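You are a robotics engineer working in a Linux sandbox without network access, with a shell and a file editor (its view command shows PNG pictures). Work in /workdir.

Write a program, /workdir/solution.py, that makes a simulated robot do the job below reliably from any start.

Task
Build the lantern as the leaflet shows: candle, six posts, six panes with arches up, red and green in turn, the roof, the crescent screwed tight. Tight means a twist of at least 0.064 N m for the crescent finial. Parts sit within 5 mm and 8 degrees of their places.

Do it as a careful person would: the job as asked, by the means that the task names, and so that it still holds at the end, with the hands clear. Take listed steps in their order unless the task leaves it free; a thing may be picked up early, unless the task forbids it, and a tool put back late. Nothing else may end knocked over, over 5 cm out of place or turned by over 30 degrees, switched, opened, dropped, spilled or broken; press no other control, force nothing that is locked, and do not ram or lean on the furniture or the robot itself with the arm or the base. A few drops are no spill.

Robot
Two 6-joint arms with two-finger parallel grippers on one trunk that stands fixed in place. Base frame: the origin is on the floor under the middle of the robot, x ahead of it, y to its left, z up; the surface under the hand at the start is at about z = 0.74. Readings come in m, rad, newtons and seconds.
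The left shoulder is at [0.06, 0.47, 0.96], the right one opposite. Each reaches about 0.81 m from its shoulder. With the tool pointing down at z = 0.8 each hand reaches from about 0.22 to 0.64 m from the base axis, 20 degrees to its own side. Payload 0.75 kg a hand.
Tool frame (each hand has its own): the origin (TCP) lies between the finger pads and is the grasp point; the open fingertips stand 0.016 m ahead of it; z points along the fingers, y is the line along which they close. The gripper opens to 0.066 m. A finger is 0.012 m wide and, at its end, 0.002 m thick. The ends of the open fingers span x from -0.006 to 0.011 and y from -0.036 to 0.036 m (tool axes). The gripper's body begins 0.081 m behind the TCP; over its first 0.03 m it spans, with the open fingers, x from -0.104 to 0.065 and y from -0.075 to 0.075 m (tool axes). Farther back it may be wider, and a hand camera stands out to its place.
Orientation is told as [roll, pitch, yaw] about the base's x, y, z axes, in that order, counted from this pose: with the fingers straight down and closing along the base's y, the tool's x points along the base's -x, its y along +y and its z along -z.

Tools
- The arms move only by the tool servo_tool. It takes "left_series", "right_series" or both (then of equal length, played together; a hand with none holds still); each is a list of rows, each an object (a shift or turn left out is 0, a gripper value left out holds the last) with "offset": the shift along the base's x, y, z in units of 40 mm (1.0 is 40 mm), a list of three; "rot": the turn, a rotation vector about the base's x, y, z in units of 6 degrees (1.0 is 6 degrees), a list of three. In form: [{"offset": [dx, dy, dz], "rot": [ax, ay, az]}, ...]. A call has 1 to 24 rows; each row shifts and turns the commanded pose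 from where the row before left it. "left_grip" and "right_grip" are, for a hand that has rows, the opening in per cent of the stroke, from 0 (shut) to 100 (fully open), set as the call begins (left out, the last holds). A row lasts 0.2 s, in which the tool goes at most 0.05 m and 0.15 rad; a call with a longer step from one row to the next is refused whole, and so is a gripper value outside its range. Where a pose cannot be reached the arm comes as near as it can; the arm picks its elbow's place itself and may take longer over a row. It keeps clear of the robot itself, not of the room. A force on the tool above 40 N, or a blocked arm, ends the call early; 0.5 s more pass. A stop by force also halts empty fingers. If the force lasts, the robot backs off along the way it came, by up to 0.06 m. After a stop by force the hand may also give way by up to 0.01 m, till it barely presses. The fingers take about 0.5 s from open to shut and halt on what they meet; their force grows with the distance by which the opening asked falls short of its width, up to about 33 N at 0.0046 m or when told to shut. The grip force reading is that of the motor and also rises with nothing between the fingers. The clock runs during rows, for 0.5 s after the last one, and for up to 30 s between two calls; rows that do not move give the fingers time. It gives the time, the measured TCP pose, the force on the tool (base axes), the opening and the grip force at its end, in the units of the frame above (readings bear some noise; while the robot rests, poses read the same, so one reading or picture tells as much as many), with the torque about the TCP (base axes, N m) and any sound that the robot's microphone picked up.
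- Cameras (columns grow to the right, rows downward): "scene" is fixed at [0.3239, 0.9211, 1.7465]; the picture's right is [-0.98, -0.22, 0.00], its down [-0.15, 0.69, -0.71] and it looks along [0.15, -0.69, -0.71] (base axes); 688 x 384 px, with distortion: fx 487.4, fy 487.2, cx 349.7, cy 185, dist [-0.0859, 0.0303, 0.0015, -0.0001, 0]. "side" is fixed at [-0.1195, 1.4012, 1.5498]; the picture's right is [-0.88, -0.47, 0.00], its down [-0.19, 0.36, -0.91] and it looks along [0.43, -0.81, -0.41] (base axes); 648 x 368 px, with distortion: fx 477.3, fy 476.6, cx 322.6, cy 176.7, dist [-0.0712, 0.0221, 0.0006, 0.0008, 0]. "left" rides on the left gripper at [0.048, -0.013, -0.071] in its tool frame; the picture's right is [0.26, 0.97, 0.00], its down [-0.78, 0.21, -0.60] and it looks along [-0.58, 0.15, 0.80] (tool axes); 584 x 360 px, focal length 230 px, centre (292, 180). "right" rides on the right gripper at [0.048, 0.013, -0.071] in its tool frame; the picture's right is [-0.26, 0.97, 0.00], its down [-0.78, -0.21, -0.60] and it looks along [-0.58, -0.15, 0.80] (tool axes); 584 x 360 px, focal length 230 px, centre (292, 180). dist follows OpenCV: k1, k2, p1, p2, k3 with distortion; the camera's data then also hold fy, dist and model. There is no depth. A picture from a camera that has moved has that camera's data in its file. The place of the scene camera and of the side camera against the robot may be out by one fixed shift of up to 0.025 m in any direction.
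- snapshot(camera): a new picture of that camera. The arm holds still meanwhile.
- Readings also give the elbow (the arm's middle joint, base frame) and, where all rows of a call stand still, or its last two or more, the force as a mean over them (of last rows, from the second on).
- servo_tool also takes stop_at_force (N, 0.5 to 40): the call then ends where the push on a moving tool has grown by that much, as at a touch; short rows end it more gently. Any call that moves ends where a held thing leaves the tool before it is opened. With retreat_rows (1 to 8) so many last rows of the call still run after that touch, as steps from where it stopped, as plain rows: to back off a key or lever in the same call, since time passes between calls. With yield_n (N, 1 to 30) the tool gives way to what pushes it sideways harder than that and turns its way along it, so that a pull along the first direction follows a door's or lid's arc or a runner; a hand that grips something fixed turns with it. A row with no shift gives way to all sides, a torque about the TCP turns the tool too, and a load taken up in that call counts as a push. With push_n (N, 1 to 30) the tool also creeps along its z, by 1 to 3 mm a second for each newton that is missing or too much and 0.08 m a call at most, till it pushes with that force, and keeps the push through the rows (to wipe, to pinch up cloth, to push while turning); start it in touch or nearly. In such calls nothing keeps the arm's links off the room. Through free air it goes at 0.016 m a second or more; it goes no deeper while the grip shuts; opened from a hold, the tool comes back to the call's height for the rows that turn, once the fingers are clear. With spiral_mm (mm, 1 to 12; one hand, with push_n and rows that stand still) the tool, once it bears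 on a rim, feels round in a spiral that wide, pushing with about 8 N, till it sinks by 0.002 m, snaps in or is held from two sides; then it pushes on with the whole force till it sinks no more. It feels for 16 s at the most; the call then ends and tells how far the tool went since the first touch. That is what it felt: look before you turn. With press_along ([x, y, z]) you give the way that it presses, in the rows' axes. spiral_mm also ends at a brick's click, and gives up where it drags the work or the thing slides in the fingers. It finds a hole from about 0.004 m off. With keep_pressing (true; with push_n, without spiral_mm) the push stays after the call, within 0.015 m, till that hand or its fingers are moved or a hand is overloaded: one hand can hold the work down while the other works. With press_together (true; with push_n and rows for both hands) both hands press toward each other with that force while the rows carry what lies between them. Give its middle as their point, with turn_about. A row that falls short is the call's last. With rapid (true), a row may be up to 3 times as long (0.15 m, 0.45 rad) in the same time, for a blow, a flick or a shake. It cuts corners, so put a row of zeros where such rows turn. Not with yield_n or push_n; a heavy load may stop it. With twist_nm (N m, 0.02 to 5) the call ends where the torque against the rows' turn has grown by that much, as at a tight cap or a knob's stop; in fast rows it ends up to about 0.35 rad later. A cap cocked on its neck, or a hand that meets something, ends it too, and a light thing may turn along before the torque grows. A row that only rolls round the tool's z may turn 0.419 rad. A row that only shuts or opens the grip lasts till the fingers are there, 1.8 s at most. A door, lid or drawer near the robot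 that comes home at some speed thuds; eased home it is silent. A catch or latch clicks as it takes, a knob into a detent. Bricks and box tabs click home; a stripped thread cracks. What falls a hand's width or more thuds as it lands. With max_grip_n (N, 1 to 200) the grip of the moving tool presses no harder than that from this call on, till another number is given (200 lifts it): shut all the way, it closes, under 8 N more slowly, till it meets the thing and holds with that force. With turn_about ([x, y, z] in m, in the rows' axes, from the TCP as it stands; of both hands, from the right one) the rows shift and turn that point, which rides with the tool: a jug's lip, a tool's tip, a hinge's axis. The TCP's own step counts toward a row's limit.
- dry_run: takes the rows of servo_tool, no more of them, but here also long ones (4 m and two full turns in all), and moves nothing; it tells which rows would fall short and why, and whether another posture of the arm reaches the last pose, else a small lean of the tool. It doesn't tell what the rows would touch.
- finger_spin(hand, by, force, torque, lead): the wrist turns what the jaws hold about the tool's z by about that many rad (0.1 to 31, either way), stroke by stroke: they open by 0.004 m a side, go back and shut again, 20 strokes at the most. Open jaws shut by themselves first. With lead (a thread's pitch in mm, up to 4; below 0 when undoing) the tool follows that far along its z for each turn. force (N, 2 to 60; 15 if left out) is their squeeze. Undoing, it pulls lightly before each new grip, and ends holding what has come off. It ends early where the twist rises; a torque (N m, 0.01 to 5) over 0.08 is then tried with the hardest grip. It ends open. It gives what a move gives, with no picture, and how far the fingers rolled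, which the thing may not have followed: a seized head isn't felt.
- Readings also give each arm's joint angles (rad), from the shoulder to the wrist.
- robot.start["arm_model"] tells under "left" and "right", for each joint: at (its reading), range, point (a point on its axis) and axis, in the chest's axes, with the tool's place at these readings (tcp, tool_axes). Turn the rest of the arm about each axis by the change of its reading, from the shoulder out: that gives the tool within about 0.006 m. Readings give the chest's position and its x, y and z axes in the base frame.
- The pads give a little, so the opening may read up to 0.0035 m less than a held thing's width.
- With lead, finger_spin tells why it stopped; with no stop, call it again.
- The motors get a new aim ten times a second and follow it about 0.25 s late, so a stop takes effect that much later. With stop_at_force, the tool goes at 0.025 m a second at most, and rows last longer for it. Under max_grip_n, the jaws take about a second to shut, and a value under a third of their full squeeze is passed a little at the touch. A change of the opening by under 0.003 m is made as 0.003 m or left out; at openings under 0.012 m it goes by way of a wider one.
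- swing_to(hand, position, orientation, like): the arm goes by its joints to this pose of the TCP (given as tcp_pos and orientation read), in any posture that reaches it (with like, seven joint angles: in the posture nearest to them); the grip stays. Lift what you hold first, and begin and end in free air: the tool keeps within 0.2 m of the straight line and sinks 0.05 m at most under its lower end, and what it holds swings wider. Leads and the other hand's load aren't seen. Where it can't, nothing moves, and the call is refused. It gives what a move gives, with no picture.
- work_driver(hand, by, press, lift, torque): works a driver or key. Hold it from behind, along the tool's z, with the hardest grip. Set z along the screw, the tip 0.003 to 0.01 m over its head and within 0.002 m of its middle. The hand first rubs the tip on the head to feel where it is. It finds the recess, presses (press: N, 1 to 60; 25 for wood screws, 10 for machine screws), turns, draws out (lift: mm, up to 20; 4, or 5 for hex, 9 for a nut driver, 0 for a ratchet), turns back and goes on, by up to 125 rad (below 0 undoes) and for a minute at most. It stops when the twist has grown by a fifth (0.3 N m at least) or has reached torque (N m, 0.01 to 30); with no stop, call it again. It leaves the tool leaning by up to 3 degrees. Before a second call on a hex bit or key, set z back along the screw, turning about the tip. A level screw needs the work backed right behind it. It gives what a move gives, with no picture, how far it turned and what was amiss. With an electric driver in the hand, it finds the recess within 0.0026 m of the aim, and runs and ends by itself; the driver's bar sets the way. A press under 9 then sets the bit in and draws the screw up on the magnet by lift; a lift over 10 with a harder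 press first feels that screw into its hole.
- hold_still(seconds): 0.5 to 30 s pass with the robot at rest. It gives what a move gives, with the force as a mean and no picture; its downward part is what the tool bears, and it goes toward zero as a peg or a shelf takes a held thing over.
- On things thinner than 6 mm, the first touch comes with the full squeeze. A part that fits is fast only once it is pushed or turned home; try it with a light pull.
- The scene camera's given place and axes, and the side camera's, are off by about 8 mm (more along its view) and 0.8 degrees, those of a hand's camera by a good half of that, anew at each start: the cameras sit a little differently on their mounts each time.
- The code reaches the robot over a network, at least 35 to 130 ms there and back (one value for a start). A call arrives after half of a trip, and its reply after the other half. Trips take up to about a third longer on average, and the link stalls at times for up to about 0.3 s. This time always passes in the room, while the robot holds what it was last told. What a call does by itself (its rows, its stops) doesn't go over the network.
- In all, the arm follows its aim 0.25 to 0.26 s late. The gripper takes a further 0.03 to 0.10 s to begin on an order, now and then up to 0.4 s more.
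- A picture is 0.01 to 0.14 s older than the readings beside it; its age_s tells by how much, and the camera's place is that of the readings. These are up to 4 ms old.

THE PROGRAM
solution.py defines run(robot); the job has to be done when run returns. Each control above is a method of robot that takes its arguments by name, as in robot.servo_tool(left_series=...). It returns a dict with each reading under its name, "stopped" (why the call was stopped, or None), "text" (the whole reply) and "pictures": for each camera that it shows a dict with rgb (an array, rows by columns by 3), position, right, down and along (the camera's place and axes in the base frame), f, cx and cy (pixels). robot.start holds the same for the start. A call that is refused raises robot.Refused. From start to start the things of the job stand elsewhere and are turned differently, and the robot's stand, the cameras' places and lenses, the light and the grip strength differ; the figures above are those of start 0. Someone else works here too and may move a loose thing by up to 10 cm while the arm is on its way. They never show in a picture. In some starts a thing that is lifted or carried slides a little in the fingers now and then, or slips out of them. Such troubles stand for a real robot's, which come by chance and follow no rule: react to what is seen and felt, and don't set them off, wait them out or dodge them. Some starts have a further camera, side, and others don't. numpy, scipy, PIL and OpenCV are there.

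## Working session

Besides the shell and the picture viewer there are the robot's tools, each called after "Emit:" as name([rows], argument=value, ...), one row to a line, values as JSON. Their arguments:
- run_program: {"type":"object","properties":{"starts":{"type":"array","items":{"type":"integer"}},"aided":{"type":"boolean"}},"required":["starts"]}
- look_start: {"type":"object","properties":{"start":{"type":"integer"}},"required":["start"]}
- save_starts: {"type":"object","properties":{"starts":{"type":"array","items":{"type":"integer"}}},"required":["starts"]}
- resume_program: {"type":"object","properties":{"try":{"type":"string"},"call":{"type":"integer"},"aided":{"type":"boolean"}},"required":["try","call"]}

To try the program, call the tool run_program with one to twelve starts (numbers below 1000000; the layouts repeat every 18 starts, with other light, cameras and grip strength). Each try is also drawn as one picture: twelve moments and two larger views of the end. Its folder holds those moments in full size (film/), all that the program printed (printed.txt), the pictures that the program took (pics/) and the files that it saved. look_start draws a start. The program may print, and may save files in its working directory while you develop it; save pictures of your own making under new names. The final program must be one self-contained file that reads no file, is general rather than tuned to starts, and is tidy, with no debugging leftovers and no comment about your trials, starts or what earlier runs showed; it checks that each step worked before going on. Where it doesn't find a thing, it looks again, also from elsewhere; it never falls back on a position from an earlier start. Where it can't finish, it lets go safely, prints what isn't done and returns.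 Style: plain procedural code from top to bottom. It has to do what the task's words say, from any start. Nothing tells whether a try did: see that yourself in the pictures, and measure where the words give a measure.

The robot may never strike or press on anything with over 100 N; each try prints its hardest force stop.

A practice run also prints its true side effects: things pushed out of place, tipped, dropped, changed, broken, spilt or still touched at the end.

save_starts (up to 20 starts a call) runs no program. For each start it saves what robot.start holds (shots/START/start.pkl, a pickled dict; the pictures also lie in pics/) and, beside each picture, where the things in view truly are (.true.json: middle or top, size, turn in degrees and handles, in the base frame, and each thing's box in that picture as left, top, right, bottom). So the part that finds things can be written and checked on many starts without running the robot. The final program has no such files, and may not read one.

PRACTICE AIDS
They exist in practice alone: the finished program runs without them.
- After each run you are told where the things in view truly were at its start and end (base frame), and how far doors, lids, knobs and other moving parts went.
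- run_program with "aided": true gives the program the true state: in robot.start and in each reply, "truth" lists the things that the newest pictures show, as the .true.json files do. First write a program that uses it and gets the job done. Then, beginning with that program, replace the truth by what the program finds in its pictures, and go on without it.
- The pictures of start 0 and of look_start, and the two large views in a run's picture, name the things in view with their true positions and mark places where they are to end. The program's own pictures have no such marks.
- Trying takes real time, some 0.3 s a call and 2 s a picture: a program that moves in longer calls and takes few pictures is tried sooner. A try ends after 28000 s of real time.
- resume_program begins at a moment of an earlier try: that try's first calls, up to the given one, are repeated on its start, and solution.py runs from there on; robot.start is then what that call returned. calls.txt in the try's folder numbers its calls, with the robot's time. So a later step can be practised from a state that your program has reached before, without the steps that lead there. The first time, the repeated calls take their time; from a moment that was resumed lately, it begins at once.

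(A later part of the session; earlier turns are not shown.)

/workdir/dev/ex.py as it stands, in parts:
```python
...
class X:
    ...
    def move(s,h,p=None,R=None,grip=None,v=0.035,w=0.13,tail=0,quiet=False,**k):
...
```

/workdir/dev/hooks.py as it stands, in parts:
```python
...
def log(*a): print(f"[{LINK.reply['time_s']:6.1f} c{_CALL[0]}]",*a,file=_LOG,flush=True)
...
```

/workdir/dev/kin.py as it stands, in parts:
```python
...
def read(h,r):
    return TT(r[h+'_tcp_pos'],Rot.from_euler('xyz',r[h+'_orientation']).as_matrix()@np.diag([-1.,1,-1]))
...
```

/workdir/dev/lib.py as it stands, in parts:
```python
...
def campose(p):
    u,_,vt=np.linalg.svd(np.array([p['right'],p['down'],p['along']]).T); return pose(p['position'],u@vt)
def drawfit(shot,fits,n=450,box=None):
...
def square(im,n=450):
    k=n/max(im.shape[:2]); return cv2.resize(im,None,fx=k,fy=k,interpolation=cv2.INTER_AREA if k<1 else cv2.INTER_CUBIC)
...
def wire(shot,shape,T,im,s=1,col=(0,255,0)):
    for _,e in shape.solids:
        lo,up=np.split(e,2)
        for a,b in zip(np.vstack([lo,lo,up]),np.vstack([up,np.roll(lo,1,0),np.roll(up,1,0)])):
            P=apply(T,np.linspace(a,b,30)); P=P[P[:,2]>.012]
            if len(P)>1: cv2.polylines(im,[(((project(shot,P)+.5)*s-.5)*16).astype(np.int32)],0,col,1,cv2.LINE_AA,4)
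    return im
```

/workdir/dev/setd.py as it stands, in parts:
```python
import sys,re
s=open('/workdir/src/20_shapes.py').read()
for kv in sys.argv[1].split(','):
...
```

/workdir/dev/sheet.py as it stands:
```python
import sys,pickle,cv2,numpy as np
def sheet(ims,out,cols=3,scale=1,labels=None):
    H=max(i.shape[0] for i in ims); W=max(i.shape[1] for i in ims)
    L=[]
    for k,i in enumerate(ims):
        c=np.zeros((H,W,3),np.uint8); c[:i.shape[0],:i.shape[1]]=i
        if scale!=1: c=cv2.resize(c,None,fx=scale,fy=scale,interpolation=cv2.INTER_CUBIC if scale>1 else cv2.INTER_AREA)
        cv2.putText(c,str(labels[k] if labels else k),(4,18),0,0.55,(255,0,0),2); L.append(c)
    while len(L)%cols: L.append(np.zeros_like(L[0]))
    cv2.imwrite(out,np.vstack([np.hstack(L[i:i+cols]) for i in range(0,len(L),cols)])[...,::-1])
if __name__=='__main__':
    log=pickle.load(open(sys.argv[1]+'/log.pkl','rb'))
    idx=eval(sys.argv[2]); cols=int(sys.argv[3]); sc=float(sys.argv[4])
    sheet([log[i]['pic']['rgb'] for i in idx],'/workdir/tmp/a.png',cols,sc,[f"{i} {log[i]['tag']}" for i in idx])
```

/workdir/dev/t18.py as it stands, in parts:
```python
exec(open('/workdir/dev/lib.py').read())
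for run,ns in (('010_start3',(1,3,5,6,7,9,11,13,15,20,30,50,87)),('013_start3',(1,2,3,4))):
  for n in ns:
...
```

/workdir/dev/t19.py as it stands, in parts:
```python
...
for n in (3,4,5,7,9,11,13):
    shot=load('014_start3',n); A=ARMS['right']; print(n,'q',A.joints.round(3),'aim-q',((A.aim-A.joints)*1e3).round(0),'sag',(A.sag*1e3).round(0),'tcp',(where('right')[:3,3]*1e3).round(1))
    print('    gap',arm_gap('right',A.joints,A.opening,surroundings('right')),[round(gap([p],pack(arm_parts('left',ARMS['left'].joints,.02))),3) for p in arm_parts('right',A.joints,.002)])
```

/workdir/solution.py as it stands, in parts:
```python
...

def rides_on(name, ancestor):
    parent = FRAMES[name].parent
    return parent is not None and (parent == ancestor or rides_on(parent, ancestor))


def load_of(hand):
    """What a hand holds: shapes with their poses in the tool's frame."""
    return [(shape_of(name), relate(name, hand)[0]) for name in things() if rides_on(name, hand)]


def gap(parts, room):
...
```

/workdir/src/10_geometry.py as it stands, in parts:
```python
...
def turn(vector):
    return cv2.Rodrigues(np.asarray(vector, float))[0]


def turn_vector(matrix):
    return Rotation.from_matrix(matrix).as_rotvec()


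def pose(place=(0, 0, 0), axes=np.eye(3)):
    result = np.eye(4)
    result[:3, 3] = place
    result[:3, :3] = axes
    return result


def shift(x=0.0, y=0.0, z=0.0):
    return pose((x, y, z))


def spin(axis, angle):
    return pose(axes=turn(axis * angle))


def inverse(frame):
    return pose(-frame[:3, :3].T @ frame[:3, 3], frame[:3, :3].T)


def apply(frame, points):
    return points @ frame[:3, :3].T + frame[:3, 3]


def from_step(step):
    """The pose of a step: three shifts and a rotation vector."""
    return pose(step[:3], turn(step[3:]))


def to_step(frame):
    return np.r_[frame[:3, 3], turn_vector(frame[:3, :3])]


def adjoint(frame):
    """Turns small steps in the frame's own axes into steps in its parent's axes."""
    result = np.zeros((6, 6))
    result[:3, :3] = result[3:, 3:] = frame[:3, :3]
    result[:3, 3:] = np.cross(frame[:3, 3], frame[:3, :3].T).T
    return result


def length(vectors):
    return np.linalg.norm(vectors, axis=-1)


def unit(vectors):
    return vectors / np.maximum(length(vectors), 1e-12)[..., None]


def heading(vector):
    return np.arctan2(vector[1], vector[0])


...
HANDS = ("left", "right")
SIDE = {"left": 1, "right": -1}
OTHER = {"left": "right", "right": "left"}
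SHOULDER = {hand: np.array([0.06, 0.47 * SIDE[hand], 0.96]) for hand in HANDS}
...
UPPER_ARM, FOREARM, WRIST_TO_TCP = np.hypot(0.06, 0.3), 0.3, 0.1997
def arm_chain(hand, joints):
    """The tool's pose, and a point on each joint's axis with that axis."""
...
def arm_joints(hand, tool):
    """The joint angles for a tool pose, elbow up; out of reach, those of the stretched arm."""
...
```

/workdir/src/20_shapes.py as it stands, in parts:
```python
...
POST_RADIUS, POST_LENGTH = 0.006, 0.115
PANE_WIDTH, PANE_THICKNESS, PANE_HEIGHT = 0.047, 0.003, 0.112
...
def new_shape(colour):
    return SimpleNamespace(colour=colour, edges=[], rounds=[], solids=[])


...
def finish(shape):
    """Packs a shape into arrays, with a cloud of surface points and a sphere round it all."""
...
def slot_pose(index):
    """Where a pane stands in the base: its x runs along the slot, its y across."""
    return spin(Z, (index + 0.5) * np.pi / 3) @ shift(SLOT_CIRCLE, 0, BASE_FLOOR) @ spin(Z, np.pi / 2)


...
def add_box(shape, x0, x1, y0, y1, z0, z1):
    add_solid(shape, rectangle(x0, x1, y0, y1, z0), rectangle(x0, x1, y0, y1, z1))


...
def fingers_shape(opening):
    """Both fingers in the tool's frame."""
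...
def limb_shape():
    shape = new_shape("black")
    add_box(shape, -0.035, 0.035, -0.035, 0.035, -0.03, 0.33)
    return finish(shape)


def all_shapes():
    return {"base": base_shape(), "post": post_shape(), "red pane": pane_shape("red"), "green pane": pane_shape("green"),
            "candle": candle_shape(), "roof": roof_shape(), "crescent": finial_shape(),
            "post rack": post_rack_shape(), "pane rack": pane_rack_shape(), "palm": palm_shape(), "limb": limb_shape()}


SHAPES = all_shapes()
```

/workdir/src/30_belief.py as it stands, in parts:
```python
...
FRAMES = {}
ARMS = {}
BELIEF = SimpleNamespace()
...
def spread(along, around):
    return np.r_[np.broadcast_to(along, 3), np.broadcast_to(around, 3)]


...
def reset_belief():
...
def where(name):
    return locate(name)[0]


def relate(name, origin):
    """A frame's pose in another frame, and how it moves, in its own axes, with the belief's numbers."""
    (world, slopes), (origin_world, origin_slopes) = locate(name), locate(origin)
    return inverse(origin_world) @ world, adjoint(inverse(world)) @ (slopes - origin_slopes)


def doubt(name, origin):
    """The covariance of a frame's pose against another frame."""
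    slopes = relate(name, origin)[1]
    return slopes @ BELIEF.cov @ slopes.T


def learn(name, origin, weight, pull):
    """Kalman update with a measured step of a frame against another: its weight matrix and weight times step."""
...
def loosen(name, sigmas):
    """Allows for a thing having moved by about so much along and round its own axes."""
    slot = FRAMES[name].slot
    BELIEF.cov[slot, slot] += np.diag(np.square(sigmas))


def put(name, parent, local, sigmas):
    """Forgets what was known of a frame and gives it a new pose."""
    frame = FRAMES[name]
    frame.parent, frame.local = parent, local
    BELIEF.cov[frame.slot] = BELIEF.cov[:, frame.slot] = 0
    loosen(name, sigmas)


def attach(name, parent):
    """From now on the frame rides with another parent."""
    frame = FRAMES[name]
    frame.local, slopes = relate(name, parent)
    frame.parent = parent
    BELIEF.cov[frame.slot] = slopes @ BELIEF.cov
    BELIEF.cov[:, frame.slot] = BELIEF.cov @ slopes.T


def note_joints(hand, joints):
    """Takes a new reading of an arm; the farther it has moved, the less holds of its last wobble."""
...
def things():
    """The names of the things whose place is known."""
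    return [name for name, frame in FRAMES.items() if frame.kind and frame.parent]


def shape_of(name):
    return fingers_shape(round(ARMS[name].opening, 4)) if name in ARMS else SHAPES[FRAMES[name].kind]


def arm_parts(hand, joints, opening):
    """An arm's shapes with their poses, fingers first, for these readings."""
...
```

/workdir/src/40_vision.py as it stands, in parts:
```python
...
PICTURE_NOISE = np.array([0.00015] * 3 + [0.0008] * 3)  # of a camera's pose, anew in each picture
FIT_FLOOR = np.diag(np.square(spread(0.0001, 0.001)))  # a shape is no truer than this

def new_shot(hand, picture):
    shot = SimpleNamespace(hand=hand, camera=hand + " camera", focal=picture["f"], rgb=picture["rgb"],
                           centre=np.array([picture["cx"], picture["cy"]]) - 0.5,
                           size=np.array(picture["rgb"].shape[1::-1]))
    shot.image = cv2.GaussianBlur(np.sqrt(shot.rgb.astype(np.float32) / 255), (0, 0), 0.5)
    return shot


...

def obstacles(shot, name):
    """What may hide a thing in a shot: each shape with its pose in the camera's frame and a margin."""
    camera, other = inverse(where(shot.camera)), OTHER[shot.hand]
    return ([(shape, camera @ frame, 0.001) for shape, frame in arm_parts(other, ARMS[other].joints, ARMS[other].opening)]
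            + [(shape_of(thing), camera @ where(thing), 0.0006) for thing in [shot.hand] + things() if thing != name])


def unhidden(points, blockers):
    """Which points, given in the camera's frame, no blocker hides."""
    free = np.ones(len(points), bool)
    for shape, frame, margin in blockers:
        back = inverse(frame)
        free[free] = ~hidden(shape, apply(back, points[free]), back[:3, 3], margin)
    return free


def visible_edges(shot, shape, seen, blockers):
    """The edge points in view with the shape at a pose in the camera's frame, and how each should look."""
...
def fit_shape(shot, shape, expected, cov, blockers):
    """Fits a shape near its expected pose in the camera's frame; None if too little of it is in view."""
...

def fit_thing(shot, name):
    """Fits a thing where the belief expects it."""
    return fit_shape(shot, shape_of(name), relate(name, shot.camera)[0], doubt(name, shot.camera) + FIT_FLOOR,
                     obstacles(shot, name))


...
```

```bash
cd /workdir; python3 - <<'E'
s=open('src/30_belief.py').read()
s=s.replace('''    slot = FRAMES[name].slot
    BELIEF.cov[slot, slot] += np.diag(np.square(sigmas))
''','''    slot = FRAMES[name].slot
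    BELIEF.cov[slot, slot] += np.diag(np.square(sigmas))


def slack(name, size):
    """The covariance of a thing having moved by about this size, in the ways that its support allows."""
    frame, shape = FRAMES[name], shape_of(name)
    if frame.parent in HANDS:
        pivot, sigmas = inverse(frame.local), (1, 0.3, 1, 4, 15, 4)
    elif frame.parent == "mat":
        pivot = inverse(frame.local) @ pose(apply(frame.local, shape.centre))
        sigmas = (1, 1, 0.05, 0.5, 0.5, 0.6 / shape.radius)
    else:
        pivot, sigmas = np.eye(4), (0.3, 0.3, 0.5, 8, 8, 4)
    root = adjoint(pivot) * sigmas * size
    return root @ root.T


def slacken(name, size):
    slot = FRAMES[name].slot
    BELIEF.cov[slot, slot] += slack(name, size)
''')
s=s.replace('''def shape_of(name):''','''def rides_on(name, ancestor):
    parent = FRAMES[name].parent
    return parent is not None and (parent == ancestor or rides_on(parent, ancestor))


def held_by(hand):
    return next((name for name in things() if FRAMES[name].parent == hand), None)


def shape_of(name):''')
open('src/30_belief.py','w').write(s)

s=open('src/40_vision.py').read()
a=s.index('def obstacles'); b=s.index('def unhidden')
s=s[:a]+'''def scenery(hand, name):
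    """What may hide a thing from a hand's camera, but for that hand: each shape with its pose and a margin."""
    other = OTHER[hand]
    return ([(shape, frame, 0.001) for shape, frame in arm_parts(other, ARMS[other].joints, ARMS[other].opening)]
            + [(shape_of(thing), where(thing), 0.0006) for thing in things() if thing != name])


def obstacles(shot, name):
    """All that may hide a thing in a shot, in the camera's frame."""
    camera = inverse(where(shot.camera))
    fingers = [] if name == shot.hand else [(shape_of(shot.hand), where(shot.hand), 0.0006)]
    return [(shape, camera @ frame, margin) for shape, frame, margin in fingers + scenery(shot.hand, name)]


'''+s[b:]
a=s.index('def fit_thing')
s=s[:a]+'''def fit_thing(shot, name, moved=0.0):
    """Fits a thing where the belief expects it, allowing for it having moved by about so much."""
    cov = doubt(name, shot.camera) + FIT_FLOOR + (slack(name, moved) if moved else 0)
    return fit_shape(shot, shape_of(name), relate(name, shot.camera)[0], cov, obstacles(shot, name))


def accept(shot, name, fit):
    floor = np.linalg.inv(np.eye(6) + fit.weight @ FIT_FLOOR)
    learn(name, shot.camera, floor @ fit.weight, floor @ fit.pull)


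def merit(fit):
    """A fit's quality, less something for resting on few points or lying far from what was expected."""
    return 0.0 if fit is None else fit.quality - 2 / len(fit.trust) - 0.02 * max(0, fit.surprise - 3) ** 2


def see(shot, name):
    """Corrects the belief by a shot, if the thing shows in it at or near its expected place."""
    fits = [(fit_thing(shot, name, moved), moved) for moved in (0, 0.004)]
    fit, moved = max(fits, key=lambda option: merit(option[0]) - 20 * option[1])
    if merit(fit) < GOOD_FIT:
        return False
    slacken(name, moved)
    accept(shot, name, fit)
    return True
'''
s=s.replace("FIT_FLOOR = np.diag","GOOD_FIT = 0.5\nFIT_FLOOR = np.diag")
open('src/40_vision.py','w').write(s)
E
cat > src/50_motion.py <<'E'
# ---------------------------------------------------------------- moving the arms

LINK = SimpleNamespace()
FULL_OPENING = 0.066
ROW_SHIFT, ROW_TURN = 0.04, np.radians(6)  # the units of a row
FINGERS_DOWN = np.diag([-1.0, 1, -1])  # the tool's axes at orientation zero
PLAY = np.array([0.002, 0.018, 0.007, 0.0025, 0.003, 0.003])  # how far a joint's command leads it, for friction
SAG = np.array([0, -0.018, 0, 0, 0, 0])  # and for the arm's weight
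LEAST_STEP = np.array([0.0005, 0.001, 0.001, 0.002, 0.001, 0.002])  # a joint is not asked for less


class Trouble(Exception):
    """A step did not go as planned."""


def take_readings(reply):
    LINK.reply = reply
    for hand, arm in ARMS.items():
        axes = Rotation.from_euler("xyz", reply[hand + "_orientation"]).as_matrix() @ FINGERS_DOWN
        note_joints(hand, arm_joints(hand, pose(reply[hand + "_tcp_pos"], axes)))
        arm.opening = reply[hand + "_gripper_width"]


def connect(robot):
    LINK.robot, LINK.lenses = robot, {}
    reset_belief()
    take_readings(robot.start)
    for hand, arm in ARMS.items():
        arm.sag, arm.aim = SAG.copy(), arm.joints + SAG
        LINK.lenses[hand] = new_shot(hand, robot.start["pictures"][hand])


def joints_for(hand, tool):
    """The readings at which the tool truly has this pose."""
    frame = FRAMES[hand]
    return arm_joints(hand, inverse(FRAMES[frame.parent].local) @ tool @ inverse(frame.local)) - ARMS[hand].offsets


def tool_at(hand, joints):
    frame = FRAMES[hand]
    return FRAMES[frame.parent].local @ arm_chain(hand, joints + ARMS[hand].offsets)[0] @ frame.local


def rows_to(hand, aim):
    """The rows that take an arm's command to new joint angles."""
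    arm = ARMS[hand]
    before, after, arm.aim = arm_chain(hand, arm.aim)[0], arm_chain(hand, aim)[0], aim
    offset, rotation = after[:3, 3] - before[:3, 3], turn_vector(after[:3, :3] @ before[:3, :3].T)
    count = 1 + int(max(length(offset) / 0.049, length(rotation) / 0.148))
    return count * [{"offset": (offset / count / ROW_SHIFT).tolist(), "rot": (rotation / count / ROW_TURN).tolist()}]


def servo(hand, rows, opening=None, **options):
    """Plays rows; a stop on the way is trouble."""
    if opening is not None:
        options[hand + "_grip"] = 100 * min(opening / FULL_OPENING, 1)
    for first in range(0, len(rows), 24):
        take_readings(LINK.robot.servo_tool(**{hand + "_series": rows[first:first + 24]}, **options))
        if LINK.reply["stopped"]:
            ARMS[hand].aim = ARMS[hand].joints
            raise Trouble(LINK.reply["stopped"])


def swing(hand, joints):
    """Goes to a posture by the joints, which also makes the arm's command exactly known."""
    arm, tool = ARMS[hand], arm_chain(hand, joints)[0]
    like = np.insert(joints * (-SIDE[hand], 1, 1, -SIDE[hand], 1, -SIDE[hand]), 2, 0)
    orientation = Rotation.from_matrix(tool[:3, :3] @ FINGERS_DOWN).as_euler("xyz")
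    take_readings(LINK.robot.swing_to(hand=hand, position=tool[:3, 3].tolist(), orientation=orientation.tolist(), like=like.tolist()))
    arm.aim = joints


def follow(hand, path, free=True, **options):
    """Goes through joint readings, one to a row, with each joint's command leading it by its friction.

    In free air, how far the joints end behind their commands is kept for the next move.
    """
    arm = ARMS[hand]
    start, reached, way, rows = arm.joints, arm.joints, np.zeros(6), []
    for joints in path:
        moves = np.abs(joints - reached) > LEAST_STEP
        way, reached = np.where(moves, np.sign(joints - reached), way), np.where(moves, joints, reached)
        rows += rows_to(hand, np.where(way == 0, arm.aim, reached + arm.sag + way * PLAY))
    servo(hand, rows + [{}], **options)
    if free:
        lag = reached - arm.joints
        if np.abs(lag).max() > 0.12:
            raise Trouble(f"the {hand} arm did not get where it was sent")
        arm.sag = arm.sag + np.abs(way) * lag * (0.6 if np.abs(arm.joints - start).max() > 0.2 else 0.35)


def straight_path(hand, start, goal, speed):
    """Joint readings, a row apart, on the straight line between two tool poses."""
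    step = to_step(inverse(start) @ goal)
    count = 1 + int(max(length(step[:3]) / (0.2 * speed), length(step[3:]) / min(0.13, 1.5 * speed)))
    return [joints_for(hand, start @ from_step(step * part)) for part in np.arange(1, count + 1) / count]


def joint_path(hand, start, goal, speed, row_turn=0.135):
    """Joint readings, a row apart, with all joints turning evenly."""
    parts = np.linspace(0, 1, 9)
    tools = [arm_chain(hand, start + part * (goal - start))[0] for part in parts]
    steps = np.array([to_step(inverse(before) @ after) for before, after in zip(tools, tools[1:])])
    rows = np.r_[0, np.cumsum(np.maximum(length(steps[:, :3]) / (0.2 * speed), length(steps[:, 3:]) / row_turn))]
    count = 1 + int(rows[-1])
    return [start + part * (goal - start) for part in np.interp(np.arange(1, count + 1) / count * rows[-1], rows, parts)]


def move_straight(hand, goal, speed=0.06, **options):
    path = straight_path(hand, where(hand), goal, speed)
    if path[-1][2] < 0.4 or np.abs(np.diff([ARMS[hand].joints] + path, axis=0)).max() > 0.6:
        raise Trouble(f"the {hand} arm cannot go straight there")
    follow(hand, path, **options)


def sideways(hand, tip, step):
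    """The turns of waist and wrist that move a point which rides with the tool by a level step."""
    arm = ARMS[hand]
    _, points, axes = arm_chain(hand, arm.joints + arm.offsets)
    effects = np.cross(axes, apply(where(hand), tip) - points)[[0, 4], :2]
    waist, wrist = np.linalg.lstsq(effects.T, step[:2], rcond=0.1)[0]
    return np.array([waist, 0, 0, 0, wrist, 0])


def line_up(hand, goal, tip, tolerance, tries=4):
    """Nudges waist and wrist till a point that rides with the tool is plumb with its place at the goal."""
    for _ in range(tries):
        miss = (apply(goal, tip) - apply(where(hand), tip))[:2]
        if length(miss) < tolerance:
            break
        follow(hand, [ARMS[hand].joints + sideways(hand, tip, miss)])


def set_grip(hand, opening, **options):
    servo(hand, [{}], opening, **options)


def take_shot(hand):
    loosen(hand, PICTURE_NOISE)
    return new_shot(hand, LINK.robot.snapshot(camera=hand)["pictures"][hand])


def look(hand, *names):
    """Takes a picture and corrects the belief of these things; returns those that it showed."""
    shot = take_shot(hand)
    return [name for name in names if see(shot, name)]


E
cat > src/55_paths.py <<'E'
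# ---------------------------------------------------------------- room to move

LOWEST_JOINTS = np.array([-2.9, -1.7, 0.5, -2.4, 0.3, -2.9])
HIGHEST_JOINTS = np.array([2.9, 1.15, 2.7, 2.4, 2.1, 2.9])
LONGEST_REACH = 0.592  # from the shoulder to the wrist
ROOMY = 0.03  # a gap larger than this counts as this
PARKED = {hand: np.array([-0.25 * SIDE[hand], -0.45, 1.75, 0, 1.5, 0]) for hand in HANDS}


def strain(joints):
    """How awkward a posture is: a stretched elbow and a straight wrist make the arm's moves scatter."""
    if (joints < LOWEST_JOINTS).any() or (joints > HIGHEST_JOINTS).any():
        return np.inf
    return (8 * max(0, 1.2 - joints[2]) ** 2 + 4 * max(0, 0.7 - joints[4]) ** 2
            + 0.15 * joints[3] ** 2 + 0.02 * joints[5] ** 2)


def depth_gap(shape, frame, points):
    """About how near some points come to a shape's solids; below zero inside them."""
    local = apply(inverse(frame), points)
    local = local[length(local - shape.centre) < shape.radius + ROOMY]
    if not len(local):
        return ROOMY
    planes = shape.planes.transpose(1, 0, 2)
    return float((planes[..., :3] @ local.T.astype(np.float32) + planes[..., 3:]).max(0).min())


def pack(parts, floor=-np.inf):
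    """A room: shapes with their poses, above a floor."""
    return SimpleNamespace(parts=parts, cloud=np.vstack([apply(frame, shape.cloud) for shape, frame in parts]),
                           centres=np.array([apply(frame, shape.centre) for shape, frame in parts]),
                           radii=np.array([shape.radius for shape, _ in parts]), floor=floor)


def surroundings(hand, ignore=()):
    """All that a hand and its load could run into: the things, the mat and the other arm."""
    other = OTHER[hand]
    parts = [(shape_of(name), where(name)) for name in things() if name not in ignore and not rides_on(name, hand)]
    if other not in ignore:
        parts += arm_parts(other, ARMS[other].joints, ARMS[other].opening)
    return pack(parts + [(SHAPES["stand"], np.eye(4))], where("mat")[2, 3])


def load_of(hand):
    """What a hand holds: shapes with their poses in the tool's frame."""
    return [(shape_of(name), relate(name, hand)[0]) for name in things() if rides_on(name, hand)]


def gap(parts, room):
    """The least gap between some shapes and the room round them."""
    least = ROOMY
    for shape, frame in parts:
        vertices = apply(frame, shape.vertices)
        least = min(least, vertices[:, 2].min() - room.floor)
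        near = np.flatnonzero(length(room.centres - apply(frame, shape.centre)) < room.radii + shape.radius + ROOMY)
        if len(near):
            least = min(least, depth_gap(shape, frame, room.cloud), *(depth_gap(*room.parts[index], vertices) for index in near))
    return least


def hand_parts(tool, opening):
    return [(fingers_shape(round(opening, 4)), tool), (SHAPES["palm"], tool)]


def arm_gap(hand, joints, opening, room, load=()):
    parts = arm_parts(hand, joints, opening)
    return gap(parts[:3] + [(shape, parts[0][1] @ local) for shape, local in load], room)


def raised(hand, joints, height):
    """The readings with the tool lifted to a height, drawn in as far as the arm's reach demands."""
    tool = tool_at(hand, joints)
    if tool[2, 3] >= height:
        return joints
    tool[2, 3] = height
    wrist = tool[:3, 3] - WRIST_TO_TCP * tool[:3, 2] - SHOULDER[hand]
    tool[:2, 3] -= unit(wrist[:2]) * max(0, length(wrist[:2]) - np.sqrt(max(0.04, LONGEST_REACH ** 2 - wrist[2] ** 2)))
    return np.clip(joints_for(hand, tool), LOWEST_JOINTS, HIGHEST_JOINTS)


def plan_path(hand, start, goal, opening, room, load):
    """A path up, across and down that keeps a margin, or near its ends as much as they do; else None."""
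    def gap_at(joints):
        return arm_gap(hand, joints, opening, room, load)

    ends = [(tool_at(hand, joints)[:3, 3], gap_at(joints)) for joints in (start, goal)]

    def clear(leg, margin):
        probes = joint_path(hand, *leg, 0.06, 0.06)
        for joints in (probe for first in range(5) for probe in probes[first::5]):
            place = tool_at(hand, joints)[:3, 3]
            if gap_at(joints) < min(margin, *(there - 0.002 + 0.1 * length(place - end) for end, there in ends)):
                return False
        return True

    lower = min(place[2] for place, _ in ends)
    for margin, detour in ((0.025, None), (0.012, None), (0.012, 0.4), (0.012, 0.8)):
        for height in lower + np.array([0, 0.03, 0.06, 0.09, 0.12, 0.15, 0.19, 0.24, 0.3]):
            above = [raised(hand, start, height), raised(hand, goal, height)]
            if detour:
                above.insert(1, (1 - detour) * (above[0] + above[1]) / 2 + detour * PARKED[hand])
            stops = [start] + above + [goal]
            legs = [(leg, leg[0] is above[-1] or leg[1] is above[0]) for leg in zip(stops, stops[1:]) if leg[0] is not leg[1]]
            if all(clear(leg, 0.009 if upright else margin) for leg, upright in legs):
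                return [joints for leg, upright in legs for joints in joint_path(hand, *leg, 0.12 if upright else 0.2) + [leg[1]]]
    return None


def travel(hand, joints, opening=None):
    """Takes an arm to a posture; an idle arm that is in the way is parked first."""
    arm, other = ARMS[hand], OTHER[hand]
    if np.abs(joints - arm.joints).max() < 0.01 and opening is None:
        return
    widest, load = max(arm.opening, opening or 0), load_of(hand)
    if not held_by(other) and arm_gap(hand, joints, widest, pack(arm_parts(other, ARMS[other].joints, FULL_OPENING)), load) < 0.02:
        park(other)
    path = plan_path(hand, arm.joints, joints, widest, surroundings(hand), load)
    if path is None and not held_by(other) and joints is not PARKED[hand]:
        park(other)
        path = plan_path(hand, arm.joints, joints, widest, surroundings(hand), load)
    if path is None:
        raise Trouble(f"no free path for the {hand} arm")
    follow(hand, path, opening=opening)


def park(hand):
    travel(hand, PARKED[hand])


E
cat > src/60_views.py <<'E'
# ---------------------------------------------------------------- choosing where to look from


def tool_axes(azimuth, lean, roll=0.0):
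    """Fingers leaning from straight down toward an azimuth; unrolled, the camera is on their near side."""
    return turn(Z * azimuth) @ turn(-Y * lean) @ FINGERS_DOWN @ turn(Z * roll)


def viewpoint(hand, point, distance, axes, pixel=(0, -70)):
    """The tool's pose, of these axes, that puts a point at a pixel counted from the picture's centre."""
    mount = FRAMES[hand + " camera"].local
    ray = axes @ mount[:3, :3] @ unit(np.r_[pixel, LINK.lenses[hand].focal])
    return pose(point - distance * ray - axes @ mount[:3, 3], axes)


def view_error(hand, tool, name, around):
    """About how far off a thing would be fitted, were the open hand at this pose."""
    shape, camera = shape_of(name), inverse(tool @ FRAMES[hand + " camera"].local)
    blockers = [(part, camera @ frame, margin) for part, frame, margin in [(fingers_shape(FULL_OPENING), tool, 0.002)] + around]
    slopes = visible_edges(LINK.lenses[hand], shape, camera @ where(name), blockers).slopes
    if len(slopes) < 25:
        return 0.01
    cov = np.linalg.inv(slopes.T @ slopes * min(1, 100 / len(slopes)) + np.diag(spread(0.002, 0.03) ** -2.0))
    arms = np.concatenate([np.broadcast_to(np.eye(3), (len(shape.vertices), 3, 3)),
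                           np.cross(np.eye(3), shape.vertices[:, None]).transpose(0, 2, 1)], 2)
    return np.sqrt(np.einsum("nij,jk,nik", arms, cov, arms) / len(arms))


def best_view(hand, names, avoid=()):
    """The posture from which a free hand sees these things best, unlike those to avoid; None if there is none."""
    random, room, arm = BELIEF.random, surroundings(hand), ARMS[hand]
    point = apply(where(names[0]), shape_of(names[0]).centre)
    around = [scenery(hand, name) for name in names]
    options = []
    for index in range(400):
        axes = tool_axes(heading(point - SHOULDER[hand]) + random.normal(0, 0.7), random.uniform(-0.2, 1.0), random.normal(0, 0.9))
        tool = viewpoint(hand, point, random.uniform(0.13, 0.3), axes, random.uniform((-90, -110), (90, -20)))
        tool = tool if index else where(hand)
        joints = joints_for(hand, tool)
        if (strain(joints) > 2 or any(np.abs(joints - old).max() < 0.5 for old in avoid)
                or arm_gap(hand, joints, FULL_OPENING, room) < 0.025):
            continue
        errors = [view_error(hand, tool, name, blockers) for name, blockers in zip(names, around)]
        if errors[0] < 0.01:
            effort = 0.06 * np.abs(joints - arm.joints).max() + 0.1 * bool(index)
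            options.append((np.log(errors[0] + 0.5 * sum(errors[1:])) + effort, index, joints))
        if len(options) == 40:
            break
    return min(options)[2] if options else None


def inspect(hand, *names, tries=2):
    """Looks at things with a free hand, from elsewhere if need be; tells whether the first one was seen."""
    used = []
    for _ in range(tries):
        joints = best_view(hand, names, used)
        if joints is None:
            break
        travel(hand, joints, FULL_OPENING if ARMS[hand].opening < 0.06 else None)
        if names[0] in look(hand, *names[::-1]):
            return True
        used.append(joints)
    return False


def nearer_hand(name):
    """The free hand whose shoulder is nearer to a thing."""
    return min((hand for hand in HANDS if not held_by(hand)), key=lambda hand: length(where(name)[:3, 3] - SHOULDER[hand]))


E
cat > src/65_grips.py <<'E'
# ---------------------------------------------------------------- choosing grips
# A grip is the tool's pose in the thing's frame, with the width between the fingers.

PAD = shift(-0.003, 0, -0.008)  # from the middle of the finger pads to the TCP
REACH_IN, LIFT = 0.04, 0.03  # the straight approach to a grip, and the lift after it
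HANDOVER_COST = 1.0
YAWS = [spin(Z, angle) for angle in np.arange(12) * np.pi / 6]
END_OVER_END = shift(z=POST_LENGTH) @ spin(X, np.pi)
SAME_LOOK = {"candle": YAWS, "post": YAWS + [END_OVER_END @ yaw for yaw in YAWS], "roof": YAWS[::2], "base": YAWS[::2],
             "red pane": YAWS[::6], "green pane": YAWS[::6], "crescent": YAWS[::6]}


def fan(frame, width, cost=0.0, leans=np.arange(-15, 16) * np.pi / 16):
    """The grips that close along a frame's y, coming down its z or leaning from that."""
    return [SimpleNamespace(tool=frame @ spin(Y, np.pi + lean) @ PAD, width=width, cost=cost) for lean in leans]


def all_grips():
    pane = [grip for x, z, cost in ((0, 0.018, 0), (0.012, 0.016, 0.1), (-0.012, 0.016, 0.1), (0.012, 0.045, 0.2), (-0.012, 0.045, 0.2))
            for grip in fan(shift(x, 0, PANE_HEIGHT - z), PANE_THICKNESS, cost)]
    some = np.arange(-4, 5) * 0.2
    return {"candle": fan(shift(z=0.036), 0.0374) + fan(shift(z=0.022), 0.0374, 0.2),
            "post": (fan(shift(z=POST_LENGTH - 0.016), 2 * POST_RADIUS) + fan(shift(z=POST_LENGTH - 0.045), 2 * POST_RADIUS, 0.3)),
            "red pane": pane, "green pane": pane,
            "roof": [grip for yaw in YAWS[:2] for grip in fan(yaw @ shift(z=0.0715), 0.0252, leans=some)],
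            "crescent": [grip for yaw in YAWS[:6] for grip in fan(yaw @ shift(z=0.0085), 0.0256)] + fan(shift(z=0.03), 0.003, 0.1),
            "base": fan(slot_pose(0) @ shift(z=0.011), 0.0093, leans=some) + fan(slot_pose(0) @ shift(z=0.011) @ YAWS[6], 0.0093, leans=some)}


GRIPS = all_grips()


def opening_for(width):
    return min(width + 0.016, FULL_OPENING)


def tool_cost(hand, tool, lift):
    """How awkward it is to have the tool at a pose, and a little above it and behind it."""
    if tool[2, 2] > -0.25:
        return np.inf
    cost = strain(joints_for(hand, tool)) + 0.5 * np.arccos(min(1, -tool[2, 2])) ** 2
    if cost < np.inf:
        cost += 0.3 * max(strain(joints_for(hand, near)) for near in (shift(z=lift) @ tool, tool @ shift(z=-REACH_IN)))
    return cost


def has_room(hand, tool, width, room):
    """Whether the open hand can come straight to a pose."""
    opening = opening_for(width)
    return (gap(hand_parts(tool, opening)[:1], room) > 0.0012 and gap(hand_parts(tool, opening)[1:], room) > 0.008
            and arm_gap(hand, joints_for(hand, tool @ shift(z=-REACH_IN / 2)), opening, room) > 0.004
            and arm_gap(hand, joints_for(hand, tool @ shift(z=-REACH_IN)), opening, room) > 0.006)


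def usable_grips(hand, name, places, grips, room):
    """For each grip that a hand can have on a thing at one of some places: its cost, its index and the tool's pose."""
    kind, found = FRAMES[name].kind, []
    itself = pack([(shape_of(name), np.eye(4))])
    for index in grips:
        grip = GRIPS[kind][index]
        tools = [place @ same @ grip.tool for place in places for same in SAME_LOOK[kind]]
        costs = [tool_cost(hand, tool, LIFT) for tool in tools]
        if min(costs) < 4 and (kind == "base" or gap(hand_parts(grip.tool, grip.width + 0.003), itself) > 0.0005):
            best = next((k for k in np.argsort(costs)[:6] if costs[k] < 4 and has_room(hand, tools[k], grip.width, room)), None)
            if best is not None:
                found.append((costs[best] + grip.cost, index, tools[best]))
    return sorted(found, key=lambda option: option[0])


def second_grips(name, first, width, options):
    """The grips among the options, in all their likenesses, that a second hand can take beside a first one."""
    kind = FRAMES[name].kind
    giver = pack(hand_parts(first, opening_for(width)))
    for cost, index, _ in options:
        grip = GRIPS[kind][index]
        for second in (same @ grip.tool for same in SAME_LOOK[kind]):
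            if -0.8 < first[:3, 2] @ second[:3, 2] < 0.25:
                fingers, palm = hand_parts(second, opening_for(grip.width))
                if gap([fingers], giver) > 0.005 and gap([palm], giver) > 0.02:
                    yield cost, second, grip.width


def choose_grip(name, endings):
    """The hand, grip and width with which to pick a thing up so that it can reach one of the endings."""
    kind, here, best = FRAMES[name].kind, where(name), (np.inf,)
    for hand in HANDS:
        for cost, index, tool in usable_grips(hand, name, [here], range(len(GRIPS[kind])), surroundings(hand, [name, OTHER[hand]])):
            grip, width = inverse(here) @ tool, GRIPS[kind][index].width
            rest = next((more for more, other, _ in endings[hand] if other == index), np.inf)
            if cost / 2 + HANDOVER_COST < min(best[0], cost / 2 + rest):
                onward = next(second_grips(name, grip, width, endings[OTHER[hand]][:25]), (np.inf,))
                rest = min(rest, HANDOVER_COST + onward[0])
            if cost / 2 + rest < best[0]:
                best = (cost / 2 + rest, hand, grip, width)
    if best[0] == np.inf:
        raise Trouble(f"no grip on the {kind} is within reach")
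    return best[1:]


def meeting_place(giver, name, second, width):
    """A pose of the held thing in which the other hand can take its grip; None if there is none."""
    taker, first = OTHER[giver], inverse(FRAMES[name].local)
    random, options = BELIEF.random, []
    for _ in range(2500):
        tool = pose(random.uniform((0.3, -0.08, 0.94), (0.45, 0.08, 1.06)),
                    tool_axes(-SIDE[giver] * random.normal(1.2, 0.5), random.uniform(0, 1.7), random.uniform(-np.pi, np.pi)))
        place = tool @ inverse(first)
        cost = strain(joints_for(giver, tool))
        if cost < 1.5:
            cost += strain(joints_for(taker, place @ second)) + strain(joints_for(taker, place @ second @ shift(z=-0.07))) / 2
            options.append((cost + 0.3 * (1 + place[:3, 2] @ -Z), place))
    rooms = {hand: surroundings(hand, [name, OTHER[hand]]) for hand in HANDS}
    for cost, place in sorted(options, key=lambda option: option[0])[:20]:
        if (cost < 3 and arm_gap(giver, joints_for(giver, place @ first), FULL_OPENING, rooms[giver], load_of(giver)) > 0.025
                and arm_gap(taker, joints_for(taker, place @ second), opening_for(width), rooms[taker]) > 0.025):
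            return place
    return None


E
python3 - <<'E'
s=open('/workdir/src/20_shapes.py').read()
s=s.replace('''def all_shapes():''','''def stand_shape():
    """The beam that carries both arms."""
    shape = new_shape("black")
    add_box(shape, -0.1, 0.15, -0.6, 0.6, 0.75, 0.87)
    return finish(shape)


def all_shapes():''').replace('"limb": limb_shape()}','"limb": limb_shape(),\n            "stand": stand_shape()}')
open('/workdir/src/20_shapes.py','w').write(s)
E
python3 - <<'E'
exec(open('/workdir/dev/lib.py').read())
print(arm_chain('left',PARKED['left'])[0])
s=pickle.load(open('/workdir/shots/3/start.pkl','rb')); p=s['pictures']['scene']; im=p['rgb'].copy(); C=inverse(campose(p))
sh=SimpleNamespace(focal=p['f'],centre=np.array([p['cx'],p['cy']])); im=cv2.resize((255*(im/255.)**.5).astype(np.uint8),None,fx=1.8,fy=1.8)
cv2.imwrite('/tmp/s.png',wire(sh,SHAPES['stand'],C,im,1.8)[:420,:,::-1])
E
```

```text
[[-0.9129  0.2474  0.3246  0.3308]
 [ 0.2331  0.9689 -0.0829  0.4009]
 [-0.335   0.     -0.9422  1.1483]
 [ 0.      0.      0.      1.    ]]
```

View /tmp/s.png

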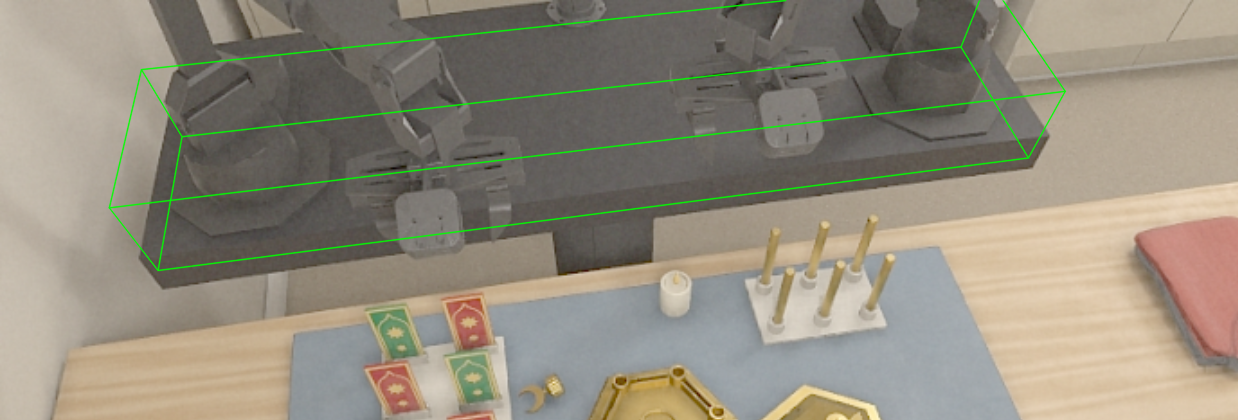

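```bash
cd /workdir; sed -i 's/add_box(shape, -0.1, 0.15, -0.6, 0.6, 0.75, 0.87)/add_box(shape, 0.05, 0.215, -0.62, 0.62, 0.78, 0.835)/' src/20_shapes.py; cat > dev/t20.py <<'E'
exec(open('/workdir/dev/lib.py').read())
ims=[]
for run,n in (('010_start3',86),('010_start3',62),('014_start3',9),('014_start3',5),('015_start3',1)):
    shot=load(run,n); see(shot,'base'); put('candle','base',shift(z=.013),spread(.0015,(.05,.05,.001))); f=fit_thing(shot,'candle'); accept(shot,'candle',f)
    print(run,n,round(f.quality,2),(to_step(relate('candle','base')[0])*1e3).round(1),(np.sqrt(np.diag(doubt('candle','base')))*1e3).round(1)); 
    u=f.edges.pixels; box=np.r_[np.maximum(u.min(0)-14,0),u.max(0)+14]; ims+=[drawfit(shot,[f],250,box),drawfit(shot,[],250,box)]
out=np.zeros((500,1250,3),np.uint8)
for i,im in enumerate(ims): out[i%2*250:i%2*250+im.shape[0],i//2*250:i//2*250+im.shape[1]]=im
cv2.imwrite('/tmp/s.png',out[...,::-1])
E
python3 dev/t20.py
```

```text
010_start3 86 0.76 [   0.     1.5   13.   -43.5 -107.5    0. ] [ 0.9  0.9  0.3 13.5 13.6  1. ]
010_start3 62 0.74 [ -0.4   1.6  12.9 -41.3 -93.5   0. ] [ 0.9  0.8  0.3 13.6 13.7  1. ]
014_start3 9 0.8 [ -0.2  -0.1  13.4  18.7 -34.5   0. ] [0.3 0.4 0.7 8.2 6.7 1. ]
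014_start3 5 0.82 [ -0.1  -0.2  13.7  18.6 -37.8  -0. ] [0.3 0.4 0.7 7.9 6.6 1. ]
015_start3 1 0.67 [ -0.6  -0.3  12.6  22.3 -34.5   0. ] [ 1.1  0.9  0.7 14.4 13.6  1. ]
```

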